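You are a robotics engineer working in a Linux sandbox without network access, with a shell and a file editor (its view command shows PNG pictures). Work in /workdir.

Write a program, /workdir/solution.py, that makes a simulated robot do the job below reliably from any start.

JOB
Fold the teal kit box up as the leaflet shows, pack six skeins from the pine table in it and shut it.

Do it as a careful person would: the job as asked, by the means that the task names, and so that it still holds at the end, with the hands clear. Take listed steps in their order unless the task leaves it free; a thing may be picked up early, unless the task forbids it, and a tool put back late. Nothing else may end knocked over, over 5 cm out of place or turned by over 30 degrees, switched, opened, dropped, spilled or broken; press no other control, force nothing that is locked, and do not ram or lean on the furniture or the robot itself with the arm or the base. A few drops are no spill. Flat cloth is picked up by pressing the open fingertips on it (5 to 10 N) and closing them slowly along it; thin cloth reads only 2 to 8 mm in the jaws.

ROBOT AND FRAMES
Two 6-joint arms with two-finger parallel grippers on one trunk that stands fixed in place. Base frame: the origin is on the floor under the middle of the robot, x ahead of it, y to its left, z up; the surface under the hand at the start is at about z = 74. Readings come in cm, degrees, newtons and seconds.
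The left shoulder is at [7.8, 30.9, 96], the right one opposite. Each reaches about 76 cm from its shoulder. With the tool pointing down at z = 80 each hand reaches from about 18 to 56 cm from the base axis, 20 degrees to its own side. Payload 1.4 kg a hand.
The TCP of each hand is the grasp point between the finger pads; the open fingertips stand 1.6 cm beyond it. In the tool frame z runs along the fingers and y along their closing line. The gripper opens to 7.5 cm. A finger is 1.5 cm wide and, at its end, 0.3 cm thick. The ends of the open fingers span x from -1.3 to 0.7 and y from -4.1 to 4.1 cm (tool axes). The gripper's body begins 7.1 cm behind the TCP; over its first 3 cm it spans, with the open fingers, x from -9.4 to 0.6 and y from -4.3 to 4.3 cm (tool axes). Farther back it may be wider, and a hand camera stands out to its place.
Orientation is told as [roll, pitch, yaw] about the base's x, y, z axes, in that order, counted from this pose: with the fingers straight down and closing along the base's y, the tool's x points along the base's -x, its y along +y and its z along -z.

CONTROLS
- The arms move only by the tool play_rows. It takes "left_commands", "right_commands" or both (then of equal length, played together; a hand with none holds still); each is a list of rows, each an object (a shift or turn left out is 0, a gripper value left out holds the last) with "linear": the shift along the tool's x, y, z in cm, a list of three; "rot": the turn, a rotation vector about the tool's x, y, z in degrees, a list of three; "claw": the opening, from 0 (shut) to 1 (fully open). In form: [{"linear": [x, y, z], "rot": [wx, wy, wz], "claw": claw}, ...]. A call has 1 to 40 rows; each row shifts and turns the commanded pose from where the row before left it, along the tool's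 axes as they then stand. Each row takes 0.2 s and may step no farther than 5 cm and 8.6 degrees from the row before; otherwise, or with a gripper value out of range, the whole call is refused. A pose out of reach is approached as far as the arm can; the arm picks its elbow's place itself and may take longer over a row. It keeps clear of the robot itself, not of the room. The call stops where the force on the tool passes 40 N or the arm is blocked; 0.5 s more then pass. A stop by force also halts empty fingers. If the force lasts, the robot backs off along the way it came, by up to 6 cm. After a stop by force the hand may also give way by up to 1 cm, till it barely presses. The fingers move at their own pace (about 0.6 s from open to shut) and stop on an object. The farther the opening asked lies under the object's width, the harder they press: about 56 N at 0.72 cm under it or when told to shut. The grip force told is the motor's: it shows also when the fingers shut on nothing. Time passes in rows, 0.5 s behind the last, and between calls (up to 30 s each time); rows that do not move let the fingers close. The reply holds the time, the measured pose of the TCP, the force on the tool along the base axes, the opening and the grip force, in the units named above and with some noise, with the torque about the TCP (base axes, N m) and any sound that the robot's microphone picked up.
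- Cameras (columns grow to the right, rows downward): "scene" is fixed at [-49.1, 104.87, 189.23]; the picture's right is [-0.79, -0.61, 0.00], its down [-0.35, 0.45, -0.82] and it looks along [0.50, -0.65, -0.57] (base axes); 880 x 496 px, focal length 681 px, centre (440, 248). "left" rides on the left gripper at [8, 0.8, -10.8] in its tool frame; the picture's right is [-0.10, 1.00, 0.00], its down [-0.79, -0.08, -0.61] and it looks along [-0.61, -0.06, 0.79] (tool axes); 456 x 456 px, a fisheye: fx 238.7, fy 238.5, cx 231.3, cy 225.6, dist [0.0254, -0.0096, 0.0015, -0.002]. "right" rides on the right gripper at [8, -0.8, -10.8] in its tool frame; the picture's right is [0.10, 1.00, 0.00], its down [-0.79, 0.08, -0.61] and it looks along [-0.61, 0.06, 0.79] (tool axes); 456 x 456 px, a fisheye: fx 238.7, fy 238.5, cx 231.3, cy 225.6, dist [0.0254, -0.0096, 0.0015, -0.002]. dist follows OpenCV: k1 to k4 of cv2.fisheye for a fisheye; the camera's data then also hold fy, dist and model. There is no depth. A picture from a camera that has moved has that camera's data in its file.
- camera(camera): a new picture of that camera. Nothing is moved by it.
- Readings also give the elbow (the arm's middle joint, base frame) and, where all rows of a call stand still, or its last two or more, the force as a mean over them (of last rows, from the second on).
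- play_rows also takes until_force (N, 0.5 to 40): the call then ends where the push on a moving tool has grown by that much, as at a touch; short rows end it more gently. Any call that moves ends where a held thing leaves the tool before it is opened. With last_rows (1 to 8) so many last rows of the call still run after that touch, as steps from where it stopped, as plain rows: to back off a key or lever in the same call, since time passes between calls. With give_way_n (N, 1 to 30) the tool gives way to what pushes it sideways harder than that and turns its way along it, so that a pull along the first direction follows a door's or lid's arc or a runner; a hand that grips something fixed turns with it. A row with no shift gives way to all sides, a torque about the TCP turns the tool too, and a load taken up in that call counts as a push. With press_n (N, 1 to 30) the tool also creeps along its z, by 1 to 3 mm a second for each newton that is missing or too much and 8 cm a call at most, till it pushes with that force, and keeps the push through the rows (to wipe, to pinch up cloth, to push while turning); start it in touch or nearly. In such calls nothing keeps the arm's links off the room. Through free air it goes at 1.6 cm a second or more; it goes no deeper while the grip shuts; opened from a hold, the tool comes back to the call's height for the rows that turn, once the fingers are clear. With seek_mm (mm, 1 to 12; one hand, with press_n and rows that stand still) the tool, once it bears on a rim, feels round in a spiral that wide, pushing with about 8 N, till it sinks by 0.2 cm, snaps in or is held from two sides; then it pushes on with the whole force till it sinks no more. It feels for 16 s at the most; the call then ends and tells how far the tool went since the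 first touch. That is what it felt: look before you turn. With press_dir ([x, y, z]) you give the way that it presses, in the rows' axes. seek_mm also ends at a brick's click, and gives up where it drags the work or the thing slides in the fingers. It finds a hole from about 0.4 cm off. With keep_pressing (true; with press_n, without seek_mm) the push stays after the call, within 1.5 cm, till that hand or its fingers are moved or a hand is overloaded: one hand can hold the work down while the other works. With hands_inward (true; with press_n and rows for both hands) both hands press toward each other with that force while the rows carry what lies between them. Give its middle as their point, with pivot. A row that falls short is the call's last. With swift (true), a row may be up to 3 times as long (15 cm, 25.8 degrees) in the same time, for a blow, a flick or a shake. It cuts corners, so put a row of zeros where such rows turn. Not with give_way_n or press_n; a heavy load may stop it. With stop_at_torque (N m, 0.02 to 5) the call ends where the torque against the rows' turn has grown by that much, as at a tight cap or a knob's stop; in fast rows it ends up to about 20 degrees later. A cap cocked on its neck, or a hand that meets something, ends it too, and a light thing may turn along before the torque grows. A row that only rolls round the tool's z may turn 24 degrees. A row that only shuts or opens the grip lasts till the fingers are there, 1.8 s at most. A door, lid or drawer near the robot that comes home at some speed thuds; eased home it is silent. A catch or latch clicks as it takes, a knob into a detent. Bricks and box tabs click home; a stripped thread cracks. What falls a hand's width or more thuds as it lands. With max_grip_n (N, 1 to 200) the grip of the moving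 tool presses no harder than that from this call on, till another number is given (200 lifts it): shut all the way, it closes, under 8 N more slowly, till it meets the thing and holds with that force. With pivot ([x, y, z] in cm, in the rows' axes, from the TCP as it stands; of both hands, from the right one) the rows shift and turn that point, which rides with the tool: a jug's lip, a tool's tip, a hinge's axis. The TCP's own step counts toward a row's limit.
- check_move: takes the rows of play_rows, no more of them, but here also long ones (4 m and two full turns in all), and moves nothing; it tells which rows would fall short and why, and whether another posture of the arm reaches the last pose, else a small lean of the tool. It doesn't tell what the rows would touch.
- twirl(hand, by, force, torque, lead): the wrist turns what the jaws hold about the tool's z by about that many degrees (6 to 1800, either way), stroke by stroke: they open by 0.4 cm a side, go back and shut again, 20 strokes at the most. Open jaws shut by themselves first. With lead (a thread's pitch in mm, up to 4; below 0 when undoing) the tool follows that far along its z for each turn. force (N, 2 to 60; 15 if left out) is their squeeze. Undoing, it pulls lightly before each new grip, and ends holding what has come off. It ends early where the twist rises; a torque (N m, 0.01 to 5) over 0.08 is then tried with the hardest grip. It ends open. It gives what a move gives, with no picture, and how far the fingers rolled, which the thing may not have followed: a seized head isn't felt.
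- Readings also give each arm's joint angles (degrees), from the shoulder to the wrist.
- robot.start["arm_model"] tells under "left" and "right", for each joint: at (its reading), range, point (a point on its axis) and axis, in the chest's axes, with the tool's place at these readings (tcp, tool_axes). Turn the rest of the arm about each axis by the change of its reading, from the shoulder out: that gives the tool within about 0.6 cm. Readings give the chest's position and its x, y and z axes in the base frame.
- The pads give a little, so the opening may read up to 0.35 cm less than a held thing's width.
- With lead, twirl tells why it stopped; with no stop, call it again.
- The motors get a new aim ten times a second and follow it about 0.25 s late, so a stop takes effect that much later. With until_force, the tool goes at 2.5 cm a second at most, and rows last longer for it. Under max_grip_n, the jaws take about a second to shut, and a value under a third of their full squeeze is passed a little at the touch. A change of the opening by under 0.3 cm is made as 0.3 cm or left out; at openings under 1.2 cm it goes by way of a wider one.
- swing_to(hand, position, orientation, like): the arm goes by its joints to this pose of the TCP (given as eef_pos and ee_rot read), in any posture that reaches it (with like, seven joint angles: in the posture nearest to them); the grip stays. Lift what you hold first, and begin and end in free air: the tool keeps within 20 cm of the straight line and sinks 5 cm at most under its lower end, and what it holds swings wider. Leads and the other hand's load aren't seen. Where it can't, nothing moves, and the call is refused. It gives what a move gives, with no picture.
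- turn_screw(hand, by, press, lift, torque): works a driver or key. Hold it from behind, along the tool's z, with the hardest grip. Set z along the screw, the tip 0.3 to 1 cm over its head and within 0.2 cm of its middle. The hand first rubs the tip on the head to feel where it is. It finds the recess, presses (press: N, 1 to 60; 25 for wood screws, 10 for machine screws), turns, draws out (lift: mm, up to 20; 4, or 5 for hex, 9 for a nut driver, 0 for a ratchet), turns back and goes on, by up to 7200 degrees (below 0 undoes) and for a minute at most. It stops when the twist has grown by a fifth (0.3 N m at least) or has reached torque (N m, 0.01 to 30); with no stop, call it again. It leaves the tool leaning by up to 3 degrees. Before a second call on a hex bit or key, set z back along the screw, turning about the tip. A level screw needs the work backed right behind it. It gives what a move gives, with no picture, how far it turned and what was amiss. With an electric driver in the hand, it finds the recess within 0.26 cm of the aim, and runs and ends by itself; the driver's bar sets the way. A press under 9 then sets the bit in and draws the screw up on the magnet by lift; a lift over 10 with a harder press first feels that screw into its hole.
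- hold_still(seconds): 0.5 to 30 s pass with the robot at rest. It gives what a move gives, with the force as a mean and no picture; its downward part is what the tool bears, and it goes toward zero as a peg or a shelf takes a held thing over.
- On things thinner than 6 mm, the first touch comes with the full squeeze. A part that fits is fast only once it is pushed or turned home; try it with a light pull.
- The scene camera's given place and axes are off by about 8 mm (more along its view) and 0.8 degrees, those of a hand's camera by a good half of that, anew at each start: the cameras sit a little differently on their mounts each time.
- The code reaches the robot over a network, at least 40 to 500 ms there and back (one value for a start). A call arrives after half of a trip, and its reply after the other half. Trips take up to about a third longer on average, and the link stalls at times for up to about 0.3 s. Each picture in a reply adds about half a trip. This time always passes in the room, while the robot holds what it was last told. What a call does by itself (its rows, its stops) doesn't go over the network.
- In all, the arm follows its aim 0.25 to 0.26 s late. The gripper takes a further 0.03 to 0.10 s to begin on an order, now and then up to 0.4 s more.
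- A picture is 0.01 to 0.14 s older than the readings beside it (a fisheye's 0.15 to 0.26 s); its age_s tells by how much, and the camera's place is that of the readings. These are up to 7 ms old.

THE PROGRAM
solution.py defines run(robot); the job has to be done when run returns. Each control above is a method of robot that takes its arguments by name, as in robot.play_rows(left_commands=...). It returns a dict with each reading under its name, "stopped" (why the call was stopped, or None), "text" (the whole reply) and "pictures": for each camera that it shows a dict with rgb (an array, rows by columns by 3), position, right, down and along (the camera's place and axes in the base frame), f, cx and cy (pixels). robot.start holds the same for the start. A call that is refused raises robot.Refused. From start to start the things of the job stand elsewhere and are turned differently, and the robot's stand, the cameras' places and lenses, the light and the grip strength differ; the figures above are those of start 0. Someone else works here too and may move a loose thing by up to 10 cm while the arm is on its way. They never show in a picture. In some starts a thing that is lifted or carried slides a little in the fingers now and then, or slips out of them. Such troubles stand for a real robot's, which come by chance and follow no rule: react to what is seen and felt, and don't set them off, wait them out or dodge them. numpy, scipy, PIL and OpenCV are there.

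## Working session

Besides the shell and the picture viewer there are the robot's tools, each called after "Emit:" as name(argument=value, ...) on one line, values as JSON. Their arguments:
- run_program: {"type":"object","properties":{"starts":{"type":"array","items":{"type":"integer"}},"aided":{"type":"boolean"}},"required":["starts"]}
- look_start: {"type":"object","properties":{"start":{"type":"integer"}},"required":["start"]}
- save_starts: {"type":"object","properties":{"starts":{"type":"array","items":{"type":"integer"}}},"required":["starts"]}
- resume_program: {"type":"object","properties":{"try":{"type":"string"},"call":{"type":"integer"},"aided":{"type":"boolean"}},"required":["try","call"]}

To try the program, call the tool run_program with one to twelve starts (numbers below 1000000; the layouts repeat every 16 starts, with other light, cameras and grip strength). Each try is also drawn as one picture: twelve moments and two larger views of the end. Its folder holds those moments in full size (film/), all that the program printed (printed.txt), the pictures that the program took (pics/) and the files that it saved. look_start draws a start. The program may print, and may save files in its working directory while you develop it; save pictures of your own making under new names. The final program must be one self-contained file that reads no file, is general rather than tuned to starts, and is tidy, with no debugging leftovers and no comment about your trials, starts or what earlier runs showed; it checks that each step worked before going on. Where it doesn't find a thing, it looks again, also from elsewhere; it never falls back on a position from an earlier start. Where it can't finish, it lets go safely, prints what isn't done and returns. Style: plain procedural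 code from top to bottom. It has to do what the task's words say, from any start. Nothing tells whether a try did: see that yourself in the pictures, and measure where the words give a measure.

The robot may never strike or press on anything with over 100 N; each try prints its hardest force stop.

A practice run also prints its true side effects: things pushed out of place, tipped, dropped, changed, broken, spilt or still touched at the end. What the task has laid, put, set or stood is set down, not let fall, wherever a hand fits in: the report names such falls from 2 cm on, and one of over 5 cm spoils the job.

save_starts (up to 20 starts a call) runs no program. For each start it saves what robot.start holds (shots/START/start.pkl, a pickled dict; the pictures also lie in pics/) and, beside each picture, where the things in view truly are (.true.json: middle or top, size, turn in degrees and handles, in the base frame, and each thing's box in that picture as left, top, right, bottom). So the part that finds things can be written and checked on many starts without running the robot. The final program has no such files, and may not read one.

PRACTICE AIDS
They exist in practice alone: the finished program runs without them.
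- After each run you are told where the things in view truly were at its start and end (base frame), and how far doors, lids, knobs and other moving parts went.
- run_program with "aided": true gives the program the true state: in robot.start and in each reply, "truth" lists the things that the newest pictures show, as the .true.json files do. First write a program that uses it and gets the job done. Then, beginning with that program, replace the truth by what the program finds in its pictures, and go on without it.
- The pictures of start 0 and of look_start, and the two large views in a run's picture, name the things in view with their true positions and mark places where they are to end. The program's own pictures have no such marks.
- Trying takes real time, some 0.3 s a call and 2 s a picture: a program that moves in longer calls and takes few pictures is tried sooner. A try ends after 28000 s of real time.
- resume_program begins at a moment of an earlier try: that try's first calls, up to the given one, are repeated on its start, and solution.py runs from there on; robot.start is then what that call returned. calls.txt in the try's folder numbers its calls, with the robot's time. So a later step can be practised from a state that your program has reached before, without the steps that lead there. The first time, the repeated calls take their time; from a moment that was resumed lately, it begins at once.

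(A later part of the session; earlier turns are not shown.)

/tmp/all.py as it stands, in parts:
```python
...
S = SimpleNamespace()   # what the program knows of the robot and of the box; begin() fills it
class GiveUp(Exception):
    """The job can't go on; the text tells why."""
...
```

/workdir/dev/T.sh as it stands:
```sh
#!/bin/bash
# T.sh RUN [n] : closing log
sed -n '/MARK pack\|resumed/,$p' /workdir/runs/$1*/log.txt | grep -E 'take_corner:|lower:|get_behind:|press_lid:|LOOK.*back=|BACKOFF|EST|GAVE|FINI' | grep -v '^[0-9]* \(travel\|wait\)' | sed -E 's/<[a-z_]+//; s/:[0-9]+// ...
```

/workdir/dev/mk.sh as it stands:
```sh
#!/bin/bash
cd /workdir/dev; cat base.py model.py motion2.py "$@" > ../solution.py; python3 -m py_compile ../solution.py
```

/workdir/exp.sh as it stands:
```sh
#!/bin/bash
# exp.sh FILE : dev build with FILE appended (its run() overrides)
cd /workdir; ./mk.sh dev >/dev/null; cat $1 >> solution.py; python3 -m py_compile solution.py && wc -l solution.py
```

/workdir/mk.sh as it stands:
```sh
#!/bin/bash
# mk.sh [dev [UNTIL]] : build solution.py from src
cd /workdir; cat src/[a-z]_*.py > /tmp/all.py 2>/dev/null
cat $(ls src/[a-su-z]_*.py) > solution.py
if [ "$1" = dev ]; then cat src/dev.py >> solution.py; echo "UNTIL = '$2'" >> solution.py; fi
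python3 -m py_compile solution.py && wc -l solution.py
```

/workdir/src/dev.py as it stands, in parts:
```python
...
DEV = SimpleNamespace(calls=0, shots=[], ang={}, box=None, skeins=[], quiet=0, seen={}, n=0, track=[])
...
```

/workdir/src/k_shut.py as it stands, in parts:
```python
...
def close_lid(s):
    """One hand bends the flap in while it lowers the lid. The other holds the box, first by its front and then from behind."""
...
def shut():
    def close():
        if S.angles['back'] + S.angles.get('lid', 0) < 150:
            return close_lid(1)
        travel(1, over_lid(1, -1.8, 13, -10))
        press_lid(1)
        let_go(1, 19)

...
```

```bash
cd /workdir; dev/T.sh 096
```

```text
731 take_corner L 21.67,0.36,10.42 F0,-0,-1 o7.3 | 
732 take_corner L 7.24,0.52,15.79 F-1,0,2 o7.3 | box 34.4,1.7,-1.0,0.0 lid=5 back=86
733 take_corner L 2.75,0.59,15.66 F-2,-1,-1 o7.3 | box 34.4,1.8,74.3,-1.0,1.0 lid=21 back=91
734 take_corner L 2.18,0.45,15.84 F-1,0,0 o3.4 | box 34.4,1.8,-1.0,0.0 lid=24
735 take_corner L 1.88,0.15,15.91 F-1,1,-1 o3.1 | flap=60
736 take_corner L 2.93,0.27,13.92 F2,1,-3 o3.9 | box 34.4,1.8,-1.0,0.0 flap=97 lid=25 back=90
737 get_behind R -6.27,7.00,5.56 F-0,-0,-1 o2.0 |
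738 get_behind R 9.04,-0.51,3.68 | 
739 get_behind R 7.41,-1.02,3.32 |
740 lower L 1.83,0.38,12.14 F1,0,-3 o4.8 R 6.96,-0.93,3.43 | box 34.1,1.8,-1.0,0.0 flap=100 lid=34   EST 124.2 98 plan 90 4.0
741 lower L 0.75,0.49,11.35 F2,0,-3 o4.3 R 6.93,-0.94,3.44 | flap=108 lid=43   EST 133.1 108 plan 100.0 4.0
742 lower L -0.04,0.47,10.57 F3,0,-3 o4.3 R 6.93,-0.94,3.44 | lid=50   EST 140.4 107 plan 100.0 4.0
743 lower L -0.61,0.49,9.90 F3,0,-3 o4.3 R 6.93,-0.95,3.45 | lid=56   EST 146.2 107 plan 100.0 4.0
744 lower L -1.18,0.49,9.11 F3,0,-2 o4.0 R 6.93,-0.96,3.46 | flap=115 lid=62   EST 152.5 114 plan 110.0 4.0
745 lower L -1.52,0.50,8.56 F3,1,-1 o4.0 R 6.92,-0.96,3.46 | box 34.1,1.9,-1.0,0.0 lid=66   EST 156.8 113 plan 110.0 4.0
746 lower L -2.02,0.51,7.22 F5,-1,-4 o4.0 R 6.95,-0.98,3.46 | lid=77   EST 166.0 112 plan 110.0 4.0
747 lower L -2.08,0.47,6.97 F1,-0,-3 o4.7 R 7.09,-1.04,3.47 | flap=100
748 lower L -1.88,0.49,6.85 F-1,1,-0 o5.3 R 7.24,-1.11,3.51 | back=89 flap=96 lid=79
749 press_lid L -1.53,0.50,5.03 F-0,-0,-3 o7.5 | flap=88 lid=92
751 press_lid L -1.84,0.68,5.96 F-0,0,1 o7.5 | back=88 flap=87 lid=93
   LOOK#1 L inspect True 33.6,1.9,-1.2 true 34.0,1.9,-1.0,0.0 back=82.7(87.5) lid=96.8(92.7) fit 210/0.84/0.00/0.14
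FINISHED
```

```bash
cd /workdir; cat > x/under.py <<'E'
_ca = _corner_angles
def _corner_angles(s):
    a = _ca(s); DEV.k = getattr(DEV, 'k', 0) + 1
    return (a[0], a[1] + 30) if DEV.k <= 6 else a
E
./exp.sh x/under.py
```

```text
1924 solution.py
```

Emit:
resume_program(try="095_start58", call=723, aided=true)

```text
start 58: the program ran to its end; ended at 1401 s after 44 calls; force stops 0; side effects: none; picture: runs/097_start58/film.png
truly, at the start (base frame, cm): teal kit box middle [31.9, 6.9, 74.1], turned -95.0 degrees; skein middle [36.8, -20.1, 75.3], turned -7.0 degrees; teal kit box inside top [32.1, 6.9, 74.3], turned -95.0 degrees; skein middle [44.7, -22.2, 75.3], turned 25.0 degrees; skein middle [36.6, 27.1, 75.3], turned 170.0 degrees; skein middle [44.9, 26.3, 75.3], turned -143.0 degrees; skein middle [55.1, 25.4, 75.3], turned -120.0 degrees; skein middle [21.8, -16.5, 75.3], turned -42.0 degrees; teal kit box right side middle [30.8, -5.0, 74.1], turned to 0.0 degrees (shut 90.0, open 0.0); teal kit box right back ear middle [40.0, -5.9, 74.1], turned to 0.0 degrees (shut 90.0, open 0.0); teal kit box right front ear middle [21.3, -4.1, 74.1], turned to -0.0 degrees (shut 90.0, open 0.0); leaf pair middle [27.5, 47.0, 79.5], turned 0.0 degrees; leaf pair middle [27.5, 52.2, 79.5], turned 0.0 degrees; leaf pair middle [27.5, 41.8, 79.5], turned 0.0 degrees; leaf pair middle [27.5, 57.4, 79.5], turned 0.0 degrees; teal kit box back wall middle [41.2, 6.1, 74.1], turned to -0.0 degrees (shut 90.0, open 0.0)
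truly, at the end (base frame, cm): teal kit box inside top [33.9, 2.3, 74.3], turned -93.0 degrees; leaf pair middle [27.5, 41.8, 79.5], turned 0.0 degrees; teal kit box left side middle [34.3, 12.0, 76.5], turned to 90.5 degrees (shut 90.0, open 0.0); teal kit box left lid wing middle [34.7, 11.5, 76.8], turned to 91.1 degrees (shut 90.0, open 0.0); leaf pair middle [27.5, 47.0, 79.5], turned 0.0 degrees; teal kit box right side middle [33.2, -7.3, 76.5], turned to 90.4 degrees (shut 90.0, open 0.0); teal kit box wall top middle [27.1, 2.7, 78.9], turned to 80.9 degrees (shut 90.0, open 0.0); teal kit box lid middle [34.4, 2.3, 78.6], turned to 94.8 degrees (shut 90.0, open 0.0); teal kit box inner wall middle [27.5, 2.7, 76.6], turned to 98.1 degrees (shut 90.0, open 0.0); teal kit box lid flap middle [27.9, 2.7, 76.4], turned to 84.9 degrees (shut 90.0, open 0.0); teal kit box front wall middle [26.8, 2.7, 76.5], turned to 89.5 degrees (shut 90.0, open 0.0); leaf pair middle [27.5, 52.2, 79.5], turned 0.0 degrees; teal kit box back wall middle [40.7, 1.9, 76.5], turned to 87.5 degrees (shut 90.0, open 0.0); leaf stand middle [27.5, 52.2, 75.5], turned -90.0 degrees; leaflet middle [63.0, -35.3, 87.3], turned -87.0 degrees; leaf pair middle [27.5, 57.4, 79.5], turned 0.0 degrees
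truly, parts that move: teal kit box right side turns from 90 (shut) to 0 (open) degrees: 0 at the start, 0 to 90.4 on the way, 90.4 at the end; teal kit box right back ear turns from 90 (shut) to 0 (open) degrees: 0 at the start, 0 to 90 on the way, 89.4 at the end; teal kit box right front ear turns from 90 (shut) to 0 (open) degrees: -0 at the start, -0 to -0 on the way, -0 at the end; teal kit box back wall turns from 90 (shut) to 0 (open) degrees: -0 at the start, -0 to 90.5 on the way, 87.5 at the end; teal kit box left side turns from 90 (shut) to 0 (open) degrees: 90.5 at the start, 90.5 to 90.5 on the way, 90.5 at the end; teal kit box left lid wing turns from 90 (shut) to 0 (open) degrees: 92.3 at the start, 91.1 to 92.3 on the way, 91.1 at the end; teal kit box left back ear turns from 90 (shut) to 0 (open) degrees: 89 at the start, 89 to 90 on the way, 89.4 at the end; teal kit box right lid wing turns from 90 (shut) to 0 (open) degrees: 96.1 at the start, 94.7 to 96.1 on the way, 94.7 at the end
```

```bash
cd /workdir; dev/T.sh 097 44 | tail -n +10
```

```text
739 get_behind R 7.41,-1.00,3.38 |
740 lower L 1.92,0.39,12.43 F1,-1,-6 o4.6 R 6.94,-1.04,3.53 | box 34.1,1.8,-1.0,0.0 flap=97 lid=33   EST 122.9 127 plan 90 4.0
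741 lower L 0.89,0.39,11.69 F2,-0,-5 o4.6 R 6.99,-1.05,3.59 | lid=41   EST 131.3 126 plan 90.0 3.3
742 lower L 0.02,0.37,10.89 F2,-0,-4 o4.6 R 7.04,-1.06,3.67 | lid=48   EST 139.1 124 plan 90.0 2.7
743 lower L -0.66,0.32,10.15 F2,-0,-3 o4.6 R 7.05,-1.07,3.68 | lid=54   EST 145.6 122 plan 90.0 2.3
744 lower L -1.15,0.33,9.48 F3,-1,-4 o4.7 R 7.09,-1.18,3.62 | lid=60   EST 150.9 120 plan 90.0 1.9
745 lower L -1.58,0.30,8.78 F2,-0,-3 o4.6 R 7.05,-1.16,3.60 | flap=95 lid=65   EST 156.0 118 plan 90.0 1.8
746 lower L -1.99,0.37,7.81 F5,-2,-7 o4.7 R 7.09,-1.17,3.62 | flap=97 back=90 lid=72   EST 162.6 90 plan 90.0 1.7
747 lower L -0.55,0.47,10.23 F2,1,0 o4.5 R 7.30,-1.28,3.58 | box 34.0,1.9,-1.0,0.0 flap=90 back=83 lid=63   EST 145.3 89 plan 100.0 2.7
748 lower L -1.23,0.60,9.65 F3,-0,-3 o4.1 R 7.25,-1.29,3.61 | flap=92 lid=68   EST 150.4 95 plan 110.0 3.4
749 lower L -1.75,0.59,8.91 F5,-0,-3 o3.6 R 7.17,-1.27,3.61 | flap=102 back=84 lid=72   EST 155.8 105 plan 120.0 4.2
750 lower L -2.03,0.63,8.33 F5,-0,-3 o3.6 R 7.16,-1.27,3.61 | box 34.0,2.0,-2.0,0.0 lid=75   EST 159.7 105 plan 120.0 4.3
751 lower L -2.62,0.68,6.53 F5,-0,-2 o3.6 R 7.16,-1.28,3.62 | box 34.1,2.0,-2.0,0.0 back=87 flap=101 lid=85   EST 171.2 101 plan 120.0 4.5
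752 lower L -2.41,1.06,6.49 F-0,1,-0 o4.7 R 6.97,-1.25,3.65 | box 33.6,2.3,-3.0,0.0 flap=93
753 lower L -2.52,1.16,6.46 F-1,0,1 o5.3 R 7.28,-1.35,3.95 | box 33.5,2.3,-3.0,0.0 flap=92
754 press_lid L -1.85,1.12,4.89 F-0,-1,-4 o7.5 | box 33.7,2.3,-3.0,0.0 back=88 flap=85 lid=95
756 press_lid L -1.76,0.78,5.94 F-0,-0,0 o7.5 | 
   LOOK#1 L inspect True 33.4,2.4,-3.2 true 33.7,2.3,-3.0,0.0 back=83.3(87.5) lid=96.5(94.8) fit 214/0.85/0.00/0.14
FINISHED
```

```bash
cd /workdir; python3 - <<'E'
p='src/k_shut.py'; t=open(p).read()
t=t.replace("""        if S.angles['back'] + S.angles.get('lid', 0) < 150:
            return close_lid(1)
""","""        if S.angles['back'] + S.angles.get('lid', 0) < 150:
            if S.angles.get('lid', 0) > 35:     # with its crease gone soft, the lid no longer stands the back wall up
                raise GiveUp('the lid has sprung open')
            return close_lid(1)
""")
open(p,'w').write(t)
E
./mk.sh dev
```

```text
1922 solution.py
```

Emit:
run_program(starts=[72,73,74,75,76,77,78,79,80,81,82,83], aided=true)

```text
start 72: the program ran to its end; ended at 1565 s after 843 calls; force stops 0; side effects: none; picture: runs/098_start72/film.png
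truly, at the start (base frame, cm): teal kit box middle [36.8, -2.6, 74.1], turned -85.0 degrees; skein middle [54.0, 17.4, 75.3], turned -85.0 degrees; teal kit box inside top [37.0, -2.6, 74.3], turned -85.0 degrees; skein middle [35.5, -32.7, 75.3], turned -12.0 degrees; skein middle [46.3, -30.7, 75.3], turned 2.0 degrees; skein middle [27.8, -30.8, 75.3], turned -63.0 degrees; skein middle [44.5, 14.6, 75.4], turned -140.0 degrees; skein middle [35.1, 17.0, 75.3], turned -178.0 degrees; teal kit box left side middle [35.6, 9.3, 74.1], turned to -0.0 degrees (shut 90.0, open 0.0); teal kit box left front ear middle [26.2, 8.4, 74.1], turned to -0.0 degrees (shut 90.0, open 0.0); teal kit box right front ear middle [28.5, -15.5, 74.1], turned to -0.0 degrees (shut 90.0, open 0.0); teal kit box right side middle [37.9, -14.6, 74.1], turned to 0.0 degrees (shut 90.0, open 0.0); teal kit box left back ear middle [44.8, 10.2, 74.1], turned to -0.0 degrees (shut 90.0, open 0.0); teal kit box front wall middle [27.5, -3.5, 74.1], turned to -0.0 degrees (shut 90.0, open 0.0); teal kit box wall top middle [24.9, -3.8, 74.1], turned to -0.0 degrees (shut 90.0, open 0.0); teal kit box right back ear middle [47.1, -13.7, 74.1], turned to 0.0 degrees (shut 90.0, open 0.0)
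truly, at the end (base frame, cm): teal kit box inside top [34.0, 0.6, 74.3], turned -90.0 degrees; leaf pair middle [27.5, 31.8, 79.5], turned 0.0 degrees; leaf pair middle [27.5, 37.0, 79.5], turned 0.0 degrees; leaf pair middle [27.5, 42.2, 79.5], turned 0.0 degrees; teal kit box left side middle [33.8, 10.2, 76.5], turned to 89.7 degrees (shut 90.0, open 0.0); teal kit box left lid wing middle [34.3, 9.6, 76.7], turned to 93.5 degrees (shut 90.0, open 0.0); leaf stand middle [27.5, 42.2, 75.5], turned -90.0 degrees; teal kit box right side middle [33.8, -9.1, 76.5], turned to 89.7 degrees (shut 90.0, open 0.0); leaf pair middle [27.5, 47.4, 79.5], turned 0.0 degrees; teal kit box lid middle [34.5, 0.6, 78.5], turned to 95.4 degrees (shut 90.0, open 0.0); teal kit box wall top middle [27.2, 0.6, 78.9], turned to 79.9 degrees (shut 90.0, open 0.0); leaf pair middle [27.5, 52.6, 79.5], turned 0.0 degrees; teal kit box inner wall middle [27.6, 0.6, 76.7], turned to 99.1 degrees (shut 90.0, open 0.0); teal kit box lid flap middle [28.0, 0.6, 76.3], turned to 84.3 degrees (shut 90.0, open 0.0); teal kit box front wall middle [26.9, 0.6, 76.5], turned to 89.5 degrees (shut 90.0, open 0.0); teal kit box back wall middle [40.8, 0.6, 76.5], turned to 87.5 degrees (shut 90.0, open 0.0)
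truly, parts that move: teal kit box left side turns from 90 (shut) to 0 (open) degrees: -0 at the start, -0 to 159.8 on the way, 89.7 at the end; teal kit box left front ear turns from 90 (shut) to 0 (open) degrees: -0 at the start, -75.3 to 150.6 on the way, 89.6 at the end; teal kit box right front ear turns from 90 (shut) to 0 (open) degrees: -0 at the start, -76.5 to 150.9 on the way, 89.6 at the end; teal kit box right side turns from 90 (shut) to 0 (open) degrees: 0 at the start, 0 to 160.1 on the way, 89.7 at the end; teal kit box left back ear turns from 90 (shut) to 0 (open) degrees: -0 at the start, -75.3 to 151.9 on the way, 89.5 at the end; teal kit box front wall turns from 90 (shut) to 0 (open) degrees: -0 at the start, -0 to 90.6 on the way, 89.5 at the end; teal kit box wall top turns from 90 (shut) to 0 (open) degrees: -0 at the start, -0.1 to 98.5 on the way, 79.9 at the end; teal kit box right back ear turns from 90 (shut) to 0 (open) degrees: 0 at the start, -76.5 to 151.1 on the way, 89.4 at the end

start 73: the program ran to its end; ended at 1482 s after 829 calls; force stops 0; side effects: none; picture: runs/098_start73/film.png
truly, at the start (base frame, cm): teal kit box middle [46.7, -0.7, 74.1], turned -90.0 degrees; skein middle [46.6, 21.4, 75.3], turned -173.0 degrees; teal kit box inside top [46.8, -0.7, 74.3], turned -90.0 degrees; skein middle [35.9, -21.1, 75.3], turned -96.0 degrees; skein middle [64.6, 22.0, 75.3], turned -119.0 degrees; skein middle [41.5, -27.6, 75.3], turned 1.0 degrees; skein middle [54.9, 18.9, 75.3], turned -139.0 degrees; skein middle [49.8, -30.9, 75.3], turned 54.0 degrees; leaf pair middle [37.5, 52.4, 79.5], turned 0.0 degrees; leaf pair middle [37.5, 47.2, 79.5], turned 0.0 degrees; leaf pair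 middle [37.5, 57.6, 79.5], turned 0.0 degrees; leaf pair middle [37.5, 42.0, 79.5], turned 0.0 degrees; leaf stand middle [37.5, 47.2, 75.5], turned -90.0 degrees; leaf pair middle [37.5, 36.8, 79.5], turned 0.0 degrees; white planter middle [49.5, 59.5, 76.7], turned -90.0 degrees; long flipper middle [34.2, -63.0, 74.9], turned -94.0 degrees
truly, at the end (base frame, cm): teal kit box inside top [34.3, 0.6, 74.3], turned -90.0 degrees; leaf pair middle [37.5, 36.8, 79.5], turned 0.0 degrees; leaf pair middle [37.5, 42.0, 79.5], turned 0.0 degrees; teal kit box left side middle [34.1, 10.3, 76.5], turned to 89.6 degrees (shut 90.0, open 0.0); teal kit box left lid wing middle [34.5, 9.7, 76.8], turned to 94.6 degrees (shut 90.0, open 0.0); teal kit box right side middle [34.1, -9.0, 76.5], turned to 89.6 degrees (shut 90.0, open 0.0); leaf pair middle [37.5, 47.2, 79.5], turned 0.0 degrees; leaf stand middle [37.5, 47.2, 75.5], turned -90.0 degrees; teal kit box wall top middle [27.5, 0.6, 78.9], turned to 80.4 degrees (shut 90.0, open 0.0); teal kit box lid middle [34.7, 0.6, 78.5], turned to 94.3 degrees (shut 90.0, open 0.0); leaf pair middle [37.5, 52.4, 79.5], turned 0.0 degrees; teal kit box inner wall middle [27.9, 0.6, 76.7], turned to 98.6 degrees (shut 90.0, open 0.0); teal kit box lid flap middle [28.3, 0.6, 76.3], turned to 85.6 degrees (shut 90.0, open 0.0); teal kit box front wall middle [27.2, 0.6, 76.5], turned to 89.5 degrees (shut 90.0, open 0.0); teal kit box back wall middle [41.1, 0.7, 76.5], turned to 88.4 degrees (shut 90.0, open 0.0); leaf pair middle [37.5, 57.6, 79.5], turned 0.0 degrees
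truly, parts that move: teal kit box left front ear turns from 90 (shut) to 0 (open) degrees: -0 at the start, -75.9 to 151.1 on the way, 89.6 at the end; teal kit box left side turns from 90 (shut) to 0 (open) degrees: 0 at the start, 0 to 160 on the way, 89.6 at the end; teal kit box right front ear turns from 90 (shut) to 0 (open) degrees: -0 at the start, -70 to 151.2 on the way, 89.6 at the end; teal kit box right side turns from 90 (shut) to 0 (open) degrees: 0 at the start, 0 to 158.3 on the way, 89.6 at the end; teal kit box front wall turns from 90 (shut) to 0 (open) degrees: -0 at the start, -0 to 90.7 on the way, 89.5 at the end; teal kit box wall top turns from 90 (shut) to 0 (open) degrees: -0 at the start, -0.7 to 98.3 on the way, 80.4 at the end; teal kit box inner wall turns from 90 (shut) to 0 (open) degrees: -0 at the start, -0.2 to 111.1 on the way, 98.6 at the end; teal kit box left back ear turns from 90 (shut) to 0 (open) degrees: 0 at the start, -75.9 to 151 on the way, 89.5 at the end

start 74: the program ran to its end; ended at 1508 s after 782 calls; force stops 0; side effects: none; picture: runs/098_start74/film.png
truly, at the start (base frame, cm): teal kit box middle [31.9, 6.9, 74.1], turned -95.0 degrees; skein middle [36.8, -20.1, 75.3], turned -8.0 degrees; teal kit box inside top [32.1, 6.9, 74.3], turned -95.0 degrees; skein middle [44.7, -22.2, 75.3], turned 25.0 degrees; skein middle [36.7, 27.1, 75.3], turned 170.0 degrees; skein middle [44.9, 26.3, 75.3], turned -143.0 degrees; skein middle [55.2, 25.4, 75.3], turned -120.0 degrees; skein middle [21.8, -16.5, 75.3], turned -42.0 degrees; leaf pair middle [27.5, 57.4, 79.5], turned 0.0 degrees; leaf pair middle [27.5, 52.2, 79.5], turned 0.0 degrees; leaf pair middle [27.5,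 62.6, 79.5], turned 0.0 degrees; leaf pair middle [27.5, 47.0, 79.5], turned 0.0 degrees; leaf stand middle [27.5, 52.2, 75.5], turned -90.0 degrees; leaf pair middle [27.5, 41.8, 79.5], turned 0.0 degrees; white planter middle [39.5, 64.5, 76.7], turned -90.0 degrees; teal kit box right side middle [30.8, -5.0, 74.1], turned to 0.0 degrees (shut 90.0, open 0.0)
truly, at the end (base frame, cm): teal kit box inside top [34.3, 1.2, 74.3], turned -92.0 degrees; leaf pair middle [27.5, 41.8, 79.5], turned 0.0 degrees; teal kit box left side middle [34.5, 10.8, 76.5], turned to 90.7 degrees (shut 90.0, open 0.0); teal kit box left lid wing middle [35.0, 10.3, 76.7], turned to 92.9 degrees (shut 90.0, open 0.0); teal kit box right side middle [33.8, -8.5, 76.5], turned to 89.7 degrees (shut 90.0, open 0.0); leaf pair middle [27.5, 47.0, 79.5], turned 0.0 degrees; teal kit box wall top middle [27.5, 1.4, 78.9], turned to 81.2 degrees (shut 90.0, open 0.0); teal kit box lid middle [34.8, 1.1, 78.5], turned to 95.4 degrees (shut 90.0, open 0.0); leaf pair middle [27.5, 52.2, 79.5], turned 0.0 degrees; teal kit box inner wall middle [27.9, 1.4, 76.6], turned to 97.8 degrees (shut 90.0, open 0.0); teal kit box front wall middle [27.2, 1.4, 76.5], turned to 89.5 degrees (shut 90.0, open 0.0); teal kit box lid flap middle [28.4, 1.4, 76.3], turned to 84.2 degrees (shut 90.0, open 0.0); leaf stand middle [27.5, 52.2, 75.5], turned -90.0 degrees; teal kit box back wall middle [41.1, 0.9, 76.5], turned to 87.5 degrees (shut 90.0, open 0.0); leaflet middle [63.0, -35.3, 87.3], turned -87.0 degrees; leaf pair middle [27.5, 57.4, 79.5], turned 0.0 degrees
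truly, parts that move: teal kit box right side turns from 90 (shut) to 0 (open) degrees: 0 at the start, 0 to 160.1 on the way, 89.7 at the end; teal kit box left side turns from 90 (shut) to 0 (open) degrees: 0 at the start, 0 to 160.2 on the way, 90.7 at the end; teal kit box left front ear turns from 90 (shut) to 0 (open) degrees: -0 at the start, -76.6 to 151.1 on the way, 89.6 at the end; teal kit box left back ear turns from 90 (shut) to 0 (open) degrees: 0 at the start, -76.6 to 150.6 on the way, 89.4 at the end; teal kit box right back ear turns from 90 (shut) to 0 (open) degrees: 0 at the start, -76.5 to 150.5 on the way, 89.4 at the end; teal kit box right front ear turns from 90 (shut) to 0 (open) degrees: -0 at the start, -76.5 to 151 on the way, 89.6 at the end; teal kit box front wall turns from 90 (shut) to 0 (open) degrees: -0 at the start, -0.1 to 90.6 on the way, 89.5 at the end; teal kit box left lid wing turns from 90 (shut) to 0 (open) degrees: 0 at the start, -0.6 to 160.7 on the way, 92.9 at the end

start 75: the program ran to its end; ended at 1399 s after 792 calls; force stops 0; side effects: none; picture: runs/098_start75/film.png
truly, at the start (base frame, cm): teal kit box middle [37.2, 6.8, 74.1], turned -91.0 degrees; skein middle [50.5, 26.7, 75.3], turned -84.0 degrees; teal kit box inside top [37.4, 6.8, 74.3], turned -91.0 degrees; skein middle [27.3, -16.4, 75.3], turned -53.0 degrees; skein middle [38.5, -15.7, 75.3], turned -5.0 degrees; skein middle [48.7, -16.3, 75.3], turned 33.0 degrees; skein middle [30.5, 31.8, 75.3], turned 164.0 degrees; skein middle [39.3, 32.1, 75.3], turned -128.0 degrees; leaf pair middle [27.5, 46.8, 79.5], turned 0.0 degrees; leaf pair middle [27.5, 52.0, 79.5], turned 0.0 degrees; leaf pair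 middle [27.5, 57.2, 79.5], turned 0.0 degrees; teal kit box right front ear middle [27.5, -5.0, 74.1], turned to -0.0 degrees (shut 90.0, open 0.0); teal kit box right side middle [37.0, -5.2, 74.1], turned to 0.0 degrees (shut 90.0, open 0.0); leaf pair middle [27.5, 62.4, 79.5], turned 0.0 degrees; leaf stand middle [27.5, 57.2, 75.5], turned -90.0 degrees; teal kit box right back ear middle [46.2, -5.4, 74.1], turned to 0.0 degrees (shut 90.0, open 0.0)
truly, at the end (base frame, cm): teal kit box inside top [34.6, 5.3, 74.3], turned -93.0 degrees; teal kit box left side middle [34.9, 15.0, 76.5], turned to 89.9 degrees (shut 90.0, open 0.0); teal kit box left lid wing middle [35.3, 14.4, 76.8], turned to 94.8 degrees (shut 90.0, open 0.0); leaf pair middle [27.5, 46.8, 79.5], turned 0.0 degrees; teal kit box wall top middle [27.8, 5.7, 78.9], turned to 80.3 degrees (shut 90.0, open 0.0); teal kit box lid middle [35.1, 5.3, 78.6], turned to 95.1 degrees (shut 90.0, open 0.0); teal kit box inner wall middle [28.2, 5.6, 76.7], turned to 98.7 degrees (shut 90.0, open 0.0); teal kit box front wall middle [27.5, 5.7, 76.5], turned to 89.5 degrees (shut 90.0, open 0.0); teal kit box lid flap middle [28.7, 5.6, 76.3], turned to 84.5 degrees (shut 90.0, open 0.0); teal kit box right side middle [34.0, -4.3, 76.5], turned to 89.9 degrees (shut 90.0, open 0.0); teal kit box back wall middle [41.4, 5.0, 76.5], turned to 87.5 degrees (shut 90.0, open 0.0); leaf pair middle [27.5, 52.0, 79.5], turned 0.0 degrees; turtle tail middle [42.5, -50.8, 74.8], turned -90.0 degrees; short flipper middle [33.6, -52.7, 75.0], turned -87.0 degrees; leaflet middle [64.0, -32.2, 87.3], turned -91.0 degrees; long flipper middle [24.2, -53.0, 74.9], turned -94.0 degrees
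truly, parts that move: teal kit box right front ear turns from 90 (shut) to 0 (open) degrees: -0 at the start, -76 to 151.2 on the way, 89.6 at the end; teal kit box right side turns from 90 (shut) to 0 (open) degrees: 0 at the start, 0 to 160 on the way, 89.9 at the end; teal kit box right back ear turns from 90 (shut) to 0 (open) degrees: 0 at the start, -76 to 151 on the way, 89.4 at the end; teal kit box left front ear turns from 90 (shut) to 0 (open) degrees: -0 at the start, -73.4 to 150.7 on the way, 89.6 at the end; teal kit box left side turns from 90 (shut) to 0 (open) degrees: 0 at the start, 0 to 159.2 on the way, 89.9 at the end; teal kit box left back ear turns from 90 (shut) to 0 (open) degrees: 0 at the start, -73.3 to 150.5 on the way, 89.4 at the end; teal kit box front wall turns from 90 (shut) to 0 (open) degrees: -0 at the start, -0 to 90.6 on the way, 89.5 at the end; teal kit box wall top turns from 90 (shut) to 0 (open) degrees: -0 at the start, -0.5 to 98.2 on the way, 80.3 at the end

start 76: the program ran to its end; ended at 1316 s after 814 calls; force stops 0; side effects: none; picture: runs/098_start76/film.png
truly, at the start (base frame, cm): teal kit box middle [43.7, -4.8, 74.1], turned -82.0 degrees; skein middle [48.4, 17.5, 75.3], turned -141.0 degrees; teal kit box inside top [43.9, -4.8, 74.3], turned -82.0 degrees; skein middle [38.5, -29.1, 75.3], turned -38.0 degrees; skein middle [61.2, 16.5, 75.3], turned -87.0 degrees; skein middle [49.5, -33.5, 75.3], turned 11.0 degrees; skein middle [27.2, -27.0, 75.3], turned -55.0 degrees; skein middle [37.1, 18.2, 75.3], turned 175.0 degrees; teal kit box right front ear middle [35.9, -18.0, 74.1], turned to -0.0 degrees (shut 90.0, open 0.0); leaf pair middle [32.5, 42.2, 79.5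], turned 0.0 degrees; leaf pair middle [32.5, 47.4, 79.5], turned 0.0 degrees; teal kit box right side middle [45.3, -16.7, 74.1], turned to 0.0 degrees (shut 90.0, open 0.0); leaf pair middle [32.5, 37.0, 79.5], turned 0.0 degrees; leaf pair middle [32.5, 52.6, 79.5], turned 0.0 degrees; leaf pair middle [32.5, 31.8, 79.5], turned 0.0 degrees; leaf stand middle [32.5, 42.2, 75.5], turned -90.0 degrees
truly, at the end (base frame, cm): teal kit box inside top [34.3, 0.2, 74.3], turned -91.0 degrees; leaf pair middle [32.5, 31.8, 79.5], turned 0.0 degrees; leaf pair middle [32.5, 37.0, 79.5], turned 0.0 degrees; leaf pair middle [32.5, 42.2, 79.5], turned 0.0 degrees; leaf stand middle [32.5, 42.2, 75.5], turned -90.0 degrees; teal kit box left side middle [34.2, 9.9, 76.5], turned to 89.9 degrees (shut 90.0, open 0.0); teal kit box left lid wing middle [34.7, 9.3, 76.8], turned to 94.4 degrees (shut 90.0, open 0.0); teal kit box right side middle [34.0, -9.5, 76.5], turned to 89.6 degrees (shut 90.0, open 0.0); teal kit box right lid wing middle [34.5, -8.9, 76.8], turned to 92.1 degrees (shut 90.0, open 0.0); leaf pair middle [32.5, 47.4, 79.5], turned 0.0 degrees; leaf pair middle [32.5, 52.6, 79.5], turned 0.0 degrees; teal kit box wall top middle [27.5, 0.3, 78.9], turned to 80.6 degrees (shut 90.0, open 0.0); teal kit box lid middle [34.8, 0.2, 78.6], turned to 95.1 degrees (shut 90.0, open 0.0); teal kit box inner wall middle [27.9, 0.3, 76.7], turned to 98.4 degrees (shut 90.0, open 0.0); teal kit box lid flap middle [28.4, 0.3, 76.4], turned to 84.6 degrees (shut 90.0, open 0.0); teal kit box front wall middle [27.2, 0.3, 76.5], turned to 89.5 degrees (shut 90.0, open 0.0)
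truly, parts that move: teal kit box right front ear turns from 90 (shut) to 0 (open) degrees: -0 at the start, -76.1 to 151.1 on the way, 89.6 at the end; teal kit box right side turns from 90 (shut) to 0 (open) degrees: 0 at the start, 0 to 160 on the way, 89.6 at the end; teal kit box front wall turns from 90 (shut) to 0 (open) degrees: -0 at the start, -0 to 90.6 on the way, 89.5 at the end; teal kit box inner wall turns from 90 (shut) to 0 (open) degrees: -0 at the start, -0.1 to 110 on the way, 98.4 at the end; teal kit box left side turns from 90 (shut) to 0 (open) degrees: 0 at the start, 0 to 160.1 on the way, 89.9 at the end; teal kit box left front ear turns from 90 (shut) to 0 (open) degrees: -0 at the start, -76.4 to 151.3 on the way, 89.6 at the end; teal kit box left back ear turns from 90 (shut) to 0 (open) degrees: 0 at the start, -76.4 to 151.2 on the way, 89.4 at the end; teal kit box wall top turns from 90 (shut) to 0 (open) degrees: -0 at the start, -0.4 to 98.3 on the way, 80.6 at the end

start 77: the program ran to its end; ended at 1497 s after 801 calls; force stops 0; side effects: none; picture: runs/098_start77/film.png
truly, at the start (base frame, cm): teal kit box middle [39.3, -2.9, 74.1], turned -81.0 degrees; skein middle [27.8, -26.4, 75.3], turned -69.0 degrees; teal kit box inside top [39.4, -2.9, 74.3], turned -81.0 degrees; skein middle [54.0, 23.6, 75.3], turned -97.0 degrees; skein middle [27.9, 20.9, 75.3], turned -180.0 degrees; skein middle [47.5, -26.8, 75.3], turned 8.0 degrees; skein middle [44.5, 20.1, 75.3], turned -111.0 degrees; skein middle [38.9, -27.1, 75.3], turned -27.0 degrees; leaf pair middle [27.5, 42.0, 79.5], turned 0.0 degrees; leaf pair middle [27.5, 47.2, 79.5], turned 0.0 degrees; leaf pair middle [27.5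, 36.8, 79.5], turned 0.0 degrees; leaf pair middle [27.5, 52.4, 79.5], turned 0.0 degrees; leaf stand middle [27.5, 47.2, 75.5], turned -90.0 degrees; leaf pair middle [27.5, 57.6, 79.5], turned 0.0 degrees; teal kit box right front ear middle [31.9, -16.3, 74.1], turned to -0.0 degrees (shut 90.0, open 0.0); teal kit box wall top middle [27.5, -4.8, 74.1], turned to -0.0 degrees (shut 90.0, open 0.0)
truly, at the end (base frame, cm): teal kit box middle [34.2, 0.0, 74.1], turned -91.0 degrees; teal kit box inside top [34.4, 0.0, 74.3], turned -91.0 degrees; leaf pair middle [27.5, 36.8, 79.5], turned 0.0 degrees; leaf pair middle [27.5, 42.0, 79.5], turned 0.0 degrees; teal kit box right side middle [34.1, -9.6, 76.5], turned to 89.5 degrees (shut 90.0, open 0.0); teal kit box left side middle [34.4, 9.7, 76.5], turned to 89.7 degrees (shut 90.0, open 0.0); teal kit box left lid wing middle [34.8, 9.1, 76.9], turned to 93.7 degrees (shut 90.0, open 0.0); leaf pair middle [27.5, 47.2, 79.5], turned 0.0 degrees; leaf stand middle [27.5, 47.2, 75.5], turned -90.0 degrees; leaf pair middle [27.5, 52.4, 79.5], turned 0.0 degrees; teal kit box lid middle [35.0, 0.0, 78.7], turned to 94.3 degrees (shut 90.0, open 0.0); teal kit box wall top middle [27.6, 0.1, 78.9], turned to 80.2 degrees (shut 90.0, open 0.0); teal kit box inner wall middle [28.0, 0.1, 76.7], turned to 98.8 degrees (shut 90.0, open 0.0); teal kit box lid flap middle [28.5, 0.1, 76.5], turned to 85.4 degrees (shut 90.0, open 0.0); teal kit box front wall middle [27.3, 0.1, 76.5], turned to 89.5 degrees (shut 90.0, open 0.0); teal kit box back wall middle [41.3, 0.0, 76.5], turned to 87.4 degrees (shut 90.0, open 0.0)
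truly, parts that move: teal kit box right front ear turns from 90 (shut) to 0 (open) degrees: -0 at the start, -76.3 to 151.5 on the way, 89.6 at the end; teal kit box wall top turns from 90 (shut) to 0 (open) degrees: -0 at the start, -0 to 98.3 on the way, 80.2 at the end; teal kit box left side turns from 90 (shut) to 0 (open) degrees: 0 at the start, 0 to 159.9 on the way, 89.7 at the end; teal kit box left front ear turns from 90 (shut) to 0 (open) degrees: -0 at the start, -75.6 to 151 on the way, 89.6 at the end; teal kit box right side turns from 90 (shut) to 0 (open) degrees: 0 at the start, 0 to 160.1 on the way, 89.5 at the end; teal kit box left back ear turns from 90 (shut) to 0 (open) degrees: 0 at the start, -75.6 to 151.7 on the way, 89.4 at the end; teal kit box front wall turns from 90 (shut) to 0 (open) degrees: -0 at the start, -0 to 90.6 on the way, 89.5 at the end; teal kit box back wall turns from 90 (shut) to 0 (open) degrees: -0 at the start, -0.9 to 90.5 on the way, 87.4 at the end

start 78: the program ran to its end; ended at 1378 s after 827 calls; force stops 0; side effects: none; picture: runs/098_start78/film.png
truly, at the start (base frame, cm): teal kit box middle [37.6, -0.9, 74.1], turned -81.0 degrees; skein middle [39.2, -24.3, 75.3], turned -27.0 degrees; teal kit box inside top [37.8, -0.9, 74.3], turned -81.0 degrees; skein middle [47.1, -21.5, 75.3], turned 6.0 degrees; skein middle [30.0, -23.0, 75.3], turned -75.0 degrees; skein middle [53.0, 19.8, 75.3], turned -93.0 degrees; skein middle [29.1, 19.1, 75.3], turned -178.0 degrees; skein middle [40.4, 20.4, 75.3], turned -125.0 degrees; teal kit box right front ear middle [30.2, -14.3, 74.1], turned to -0.0 degrees (shut 90.0, open 0.0); teal kit box left side middle [35.7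, 10.9, 74.1], turned to 0.0 degrees (shut 90.0, open 0.0); teal kit box left front ear middle [26.3, 9.4, 74.1], turned to -0.0 degrees (shut 90.0, open 0.0); teal kit box right side middle [39.6, -12.8, 74.1], turned to 0.0 degrees (shut 90.0, open 0.0); teal kit box wall top middle [25.8, -2.9, 74.1], turned to -0.0 degrees (shut 90.0, open 0.0); teal kit box front wall middle [28.5, -2.4, 74.1], turned to -0.0 degrees (shut 90.0, open 0.0); teal kit box inner wall middle [23.2, -3.3, 74.1], turned to -0.0 degrees (shut 90.0, open 0.0); teal kit box left back ear middle [44.8, 12.4, 74.1], turned to 0.0 degrees (shut 90.0, open 0.0)
truly, at the end (base frame, cm): teal kit box inside top [34.5, 0.4, 74.3], turned -89.0 degrees; leaf pair middle [27.5, 36.8, 79.5], turned 0.0 degrees; leaf pair middle [27.5, 42.0, 79.5], turned 0.0 degrees; teal kit box left side middle [34.2, 10.1, 76.5], turned to 89.7 degrees (shut 90.0, open 0.0); teal kit box left lid wing middle [34.7, 9.4, 77.0], turned to 95.2 degrees (shut 90.0, open 0.0); teal kit box right side middle [34.4, -9.3, 76.5], turned to 89.4 degrees (shut 90.0, open 0.0); teal kit box right lid wing middle [34.8, -8.7, 77.0], turned to 93.0 degrees (shut 90.0, open 0.0); leaf pair middle [27.5, 47.2, 79.5], turned 0.0 degrees; leaf stand middle [27.5, 47.2, 75.5], turned -90.0 degrees; leaf pair middle [27.5, 52.4, 79.5], turned 0.0 degrees; teal kit box lid middle [35.0, 0.4, 78.8], turned to 93.1 degrees (shut 90.0, open 0.0); teal kit box wall top middle [27.7, 0.3, 78.9], turned to 78.6 degrees (shut 90.0, open 0.0); teal kit box lid flap middle [28.5, 0.3, 76.8], turned to 86.6 degrees (shut 90.0, open 0.0); teal kit box inner wall middle [28.1, 0.3, 76.7], turned to 100.4 degrees (shut 90.0, open 0.0); teal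 kit box front wall middle [27.4, 0.3, 76.5], turned to 89.5 degrees (shut 90.0, open 0.0); teal kit box back wall middle [41.3, 0.5, 76.5], turned to 87.3 degrees (shut 90.0, open 0.0)
truly, parts that move: teal kit box right front ear turns from 90 (shut) to 0 (open) degrees: -0 at the start, -74.5 to 151.2 on the way, 89.6 at the end; teal kit box left side turns from 90 (shut) to 0 (open) degrees: 0 at the start, 0 to 160.2 on the way, 89.7 at the end; teal kit box left front ear turns from 90 (shut) to 0 (open) degrees: -0 at the start, -76.8 to 151.1 on the way, 89.6 at the end; teal kit box right side turns from 90 (shut) to 0 (open) degrees: 0 at the start, 0 to 159.5 on the way, 89.4 at the end; teal kit box wall top turns from 90 (shut) to 0 (open) degrees: -0 at the start, -0 to 98.4 on the way, 78.6 at the end; teal kit box front wall turns from 90 (shut) to 0 (open) degrees: -0 at the start, -0 to 90.6 on the way, 89.5 at the end; teal kit box inner wall turns from 90 (shut) to 0 (open) degrees: -0 at the start, -0 to 111.1 on the way, 100.4 at the end; teal kit box left back ear turns from 90 (shut) to 0 (open) degrees: 0 at the start, -76.7 to 150.5 on the way, 89.4 at the end

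start 79: the program ran to its end; ended at 1225 s after 731 calls; force stops 0; side effects: none; picture: runs/098_start79/film.png
truly, at the start (base frame, cm): teal kit box middle [43.9, 3.3, 74.1], turned -80.0 degrees; skein middle [49.0, -23.9, 75.3], turned 23.0 degrees; teal kit box inside top [44.1, 3.3, 74.3], turned -80.0 degrees; skein middle [55.5, 25.9, 75.3], turned -87.0 degrees; skein middle [38.5, -22.6, 75.3], turned -45.0 degrees; skein middle [34.8, 25.8, 75.3], turned 178.0 degrees; skein middle [29.4, -16.7, 75.3], turned -39.0 degrees; skein middle [44.5, 26.0, 75.3], turned -138.0 degrees; leaf pair middle [32.5, 47.0, 79.5], turned 0.0 degrees; leaf pair middle [32.5, 52.2, 79.5], turned 0.0 degrees; leaf pair middle [32.5, 41.8, 79.5], turned 0.0 degrees; leaf pair middle [32.5, 57.4, 79.5], turned 0.0 degrees; teal kit box inner wall middle [29.5, 0.8, 74.1], turned to -0.0 degrees (shut 90.0, open 0.0); teal kit box wall top middle [32.1, 1.3, 74.1], turned to -0.0 degrees (shut 90.0, open 0.0); teal kit box right front ear middle [36.6, -10.2, 74.1], turned to -0.0 degrees (shut 90.0, open 0.0); leaf stand middle [32.5, 52.2, 75.5], turned -90.0 degrees
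truly, at the end (base frame, cm): teal kit box inside top [34.0, 0.1, 74.3], turned -90.0 degrees; leaf pair middle [32.5, 41.8, 79.5], turned 0.0 degrees; teal kit box left side middle [33.9, 9.8, 76.5], turned to 89.5 degrees (shut 90.0, open 0.0); teal kit box left lid wing middle [34.4, 9.3, 76.9], turned to 90.6 degrees (shut 90.0, open 0.0); teal kit box right side middle [33.8, -9.6, 76.5], turned to 89.5 degrees (shut 90.0, open 0.0); teal kit box right lid wing middle [34.3, -8.9, 77.0], turned to 94.7 degrees (shut 90.0, open 0.0); leaf pair middle [32.5, 47.0, 79.5], turned 0.0 degrees; leaf pair middle [32.5, 52.2, 79.5], turned 0.0 degrees; teal kit box lid middle [34.6, 0.1, 78.7], turned to 93.8 degrees (shut 90.0, open 0.0); teal kit box wall top middle [27.3, 0.2, 78.9], turned to 81.5 degrees (shut 90.0, open 0.0); leaf stand middle [32.5, 52.2, 75.5], turned -90.0 degrees; teal kit box lid flap middle [28.1, 0.2, 76.7], turned to 85.8 degrees (shut 90.0, open 0.0); teal kit box inner wall middle [27.6, 0.2, 76.6], turned to 97.6 degrees (shut 90.0, open 0.0); teal kit box front wall middle [26.9, 0.2, 76.5], turned to 89.4 degrees (shut 90.0, open 0.0); teal kit box back wall middle [40.9, 0.1, 76.5], turned to 87.4 degrees (shut 90.0, open 0.0); leaf pair middle [32.5, 57.4, 79.5], turned 0.0 degrees
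truly, parts that move: teal kit box inner wall turns from 90 (shut) to 0 (open) degrees: -0 at the start, -0.2 to 109.8 on the way, 97.6 at the end; teal kit box wall top turns from 90 (shut) to 0 (open) degrees: -0 at the start, -0.6 to 97.8 on the way, 81.5 at the end; teal kit box right front ear turns from 90 (shut) to 0 (open) degrees: -0 at the start, -76.5 to 151.2 on the way, 89.6 at the end; teal kit box left front ear turns from 90 (shut) to 0 (open) degrees: -0 at the start, -75.7 to 151.2 on the way, 89.6 at the end; teal kit box left side turns from 90 (shut) to 0 (open) degrees: 0 at the start, 0 to 159.9 on the way, 89.5 at the end; teal kit box front wall turns from 90 (shut) to 0 (open) degrees: -0 at the start, -0 to 90.6 on the way, 89.4 at the end; teal kit box left back ear turns from 90 (shut) to 0 (open) degrees: 0 at the start, -75.7 to 151.2 on the way, 89.4 at the end; teal kit box right side turns from 90 (shut) to 0 (open) degrees: 0 at the start, 0 to 160.1 on the way, 89.5 at the end

start 80: the program ran to its end; ended at 1485 s after 774 calls; force stops 0; side effects: none; picture: runs/098_start80/film.png
truly, at the start (base frame, cm): teal kit box middle [45.6, -8.0, 74.1], turned -67.0 degrees; skein middle [35.0, -28.5, 75.3], turned -88.0 degrees; teal kit box inside top [45.8, -8.0, 74.3], turned -67.0 degrees; skein middle [45.0, 17.9, 75.3], turned 171.0 degrees; skein middle [42.3, -30.1, 75.3], turned -27.0 degrees; skein middle [53.2, 16.0, 75.3], turned -110.0 degrees; skein middle [52.6, -27.5, 75.3], turned 31.0 degrees; skein middle [67.1, 16.0, 75.3], turned -102.0 degrees; leaf pair middle [37.5, 42.2, 79.5], turned 0.0 degrees; leaf pair middle [37.5, 47.4, 79.5], turned 0.0 degrees; leaf pair middle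 [37.5, 37.0, 79.5], turned 0.0 degrees; leaf pair middle [37.5, 52.6, 79.5], turned 0.0 degrees; leaf stand middle [37.5, 42.2, 75.5], turned -90.0 degrees; leaf pair middle [37.5, 31.8, 79.5], turned 0.0 degrees; teal kit box inner wall middle [32.2, -13.7, 74.1], turned to -0.0 degrees (shut 90.0, open 0.0); teal kit box right front ear middle [41.5, -22.8, 74.1], turned to -0.0 degrees (shut 90.0, open 0.0)
truly, at the end (base frame, cm): teal kit box inside top [34.2, 0.7, 74.3], turned -88.0 degrees; leaf pair middle [37.5, 31.8, 79.5], turned 0.0 degrees; leaf pair middle [37.5, 37.0, 79.5], turned 0.0 degrees; leaf pair middle [37.5, 42.2, 79.5], turned 0.0 degrees; teal kit box left side middle [33.7, 10.3, 76.5], turned to 90.6 degrees (shut 90.0, open 0.0); teal kit box left lid wing middle [34.2, 9.7, 76.9], turned to 94.2 degrees (shut 90.0, open 0.0); teal kit box right side middle [34.3, -9.0, 76.5], turned to 89.5 degrees (shut 90.0, open 0.0); teal kit box right lid wing middle [34.7, -8.4, 76.9], turned to 93.2 degrees (shut 90.0, open 0.0); leaf stand middle [37.5, 42.2, 75.5], turned -90.0 degrees; leaf pair middle [37.5, 47.4, 79.5], turned 0.0 degrees; teal kit box lid middle [34.7, 0.7, 78.6], turned to 94.3 degrees (shut 90.0, open 0.0); teal kit box wall top middle [27.4, 0.5, 78.9], turned to 81.7 degrees (shut 90.0, open 0.0); leaf pair middle [37.5, 52.6, 79.5], turned 0.0 degrees; teal kit box lid flap middle [28.2, 0.5, 76.5], turned to 85.4 degrees (shut 90.0, open 0.0); teal kit box inner wall middle [27.8, 0.5, 76.6], turned to 97.4 degrees (shut 90.0, open 0.0); teal kit box front wall middle [27.1, 0.5, 76.5], turned to 89.4 degrees (shut 90.0, open 0.0)
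truly, parts that move: teal kit box inner wall turns from 90 (shut) to 0 (open) degrees: -0 at the start, -0 to 109.1 on the way, 97.4 at the end; teal kit box right front ear turns from 90 (shut) to 0 (open) degrees: -0 at the start, -77 to 150.9 on the way, 89.6 at the end; teal kit box wall top turns from 90 (shut) to 0 (open) degrees: -0 at the start, -0.3 to 98.2 on the way, 81.7 at the end; teal kit box front wall turns from 90 (shut) to 0 (open) degrees: -0 at the start, -0 to 90.6 on the way, 89.4 at the end; teal kit box left side turns from 90 (shut) to 0 (open) degrees: 0 at the start, 0 to 160.3 on the way, 90.6 at the end; teal kit box left front ear turns from 90 (shut) to 0 (open) degrees: -0 at the start, -77 to 150.6 on the way, 89.6 at the end; teal kit box left back ear turns from 90 (shut) to 0 (open) degrees: 0 at the start, -77 to 151.4 on the way, 89.4 at the end; teal kit box right side turns from 90 (shut) to 0 (open) degrees: 0 at the start, 0 to 160.3 on the way, 89.5 at the end

start 81: the program ran to its end; ended at 1684 s after 822 calls; force stops 0; side effects: none; picture: runs/098_start81/film.png
truly, at the start (base frame, cm): teal kit box middle [37.3, -3.4, 74.1], turned -81.0 degrees; skein middle [36.5, 20.0, 75.3], turned -168.0 degrees; teal kit box inside top [37.4, -3.4, 74.3], turned -81.0 degrees; skein middle [45.1, 20.4, 75.3], turned -124.0 degrees; skein middle [57.9, 20.7, 75.3], turned -76.0 degrees; skein middle [52.0, -22.5, 75.3], turned 23.0 degrees; skein middle [36.9, -27.2, 75.3], turned -85.0 degrees; skein middle [44.2, -25.5, 75.3], turned -23.0 degrees; leaf pair middle [32.5, 47.2, 79.5], turned 0.0 degrees; leaf pair middle [32.5, 42.0, 79.5], turned 0.0 degrees; leaf pair middle [32.5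, 52.4, 79.5], turned 0.0 degrees; leaf pair middle [32.5, 36.8, 79.5], turned 0.0 degrees; leaf stand middle [32.5, 47.2, 75.5], turned -90.0 degrees; leaf pair middle [32.5, 57.6, 79.5], turned 0.0 degrees; long flipper middle [29.2, -63.0, 74.9], turned -94.0 degrees; white planter middle [44.5, 59.5, 76.7], turned -90.0 degrees
truly, at the end (base frame, cm): teal kit box middle [34.2, 0.6, 74.1], turned -89.0 degrees; teal kit box inside top [34.3, 0.6, 74.3], turned -89.0 degrees; leaf pair middle [32.5, 36.8, 79.5], turned 0.0 degrees; leaf pair middle [32.5, 42.0, 79.5], turned 0.0 degrees; teal kit box left side middle [34.0, 10.2, 76.5], turned to 89.4 degrees (shut 90.0, open 0.0); teal kit box left lid wing middle [34.4, 9.6, 76.9], turned to 94.9 degrees (shut 90.0, open 0.0); teal kit box right side middle [34.3, -9.1, 76.5], turned to 89.4 degrees (shut 90.0, open 0.0); leaf pair middle [32.5, 47.2, 79.5], turned 0.0 degrees; leaf stand middle [32.5, 47.2, 75.5], turned -90.0 degrees; leaf pair middle [32.5, 52.4, 79.5], turned 0.0 degrees; teal kit box lid middle [34.8, 0.6, 78.7], turned to 93.5 degrees (shut 90.0, open 0.0); teal kit box wall top middle [27.6, 0.4, 78.9], turned to 81.8 degrees (shut 90.0, open 0.0); teal kit box lid flap middle [28.4, 0.4, 76.7], turned to 86.2 degrees (shut 90.0, open 0.0); teal kit box inner wall middle [27.9, 0.4, 76.6], turned to 97.2 degrees (shut 90.0, open 0.0); teal kit box front wall middle [27.2, 0.4, 76.5], turned to 89.4 degrees (shut 90.0, open 0.0); teal kit box back wall middle [41.2, 0.7, 76.5], turned to 87.6 degrees (shut 90.0, open 0.0)
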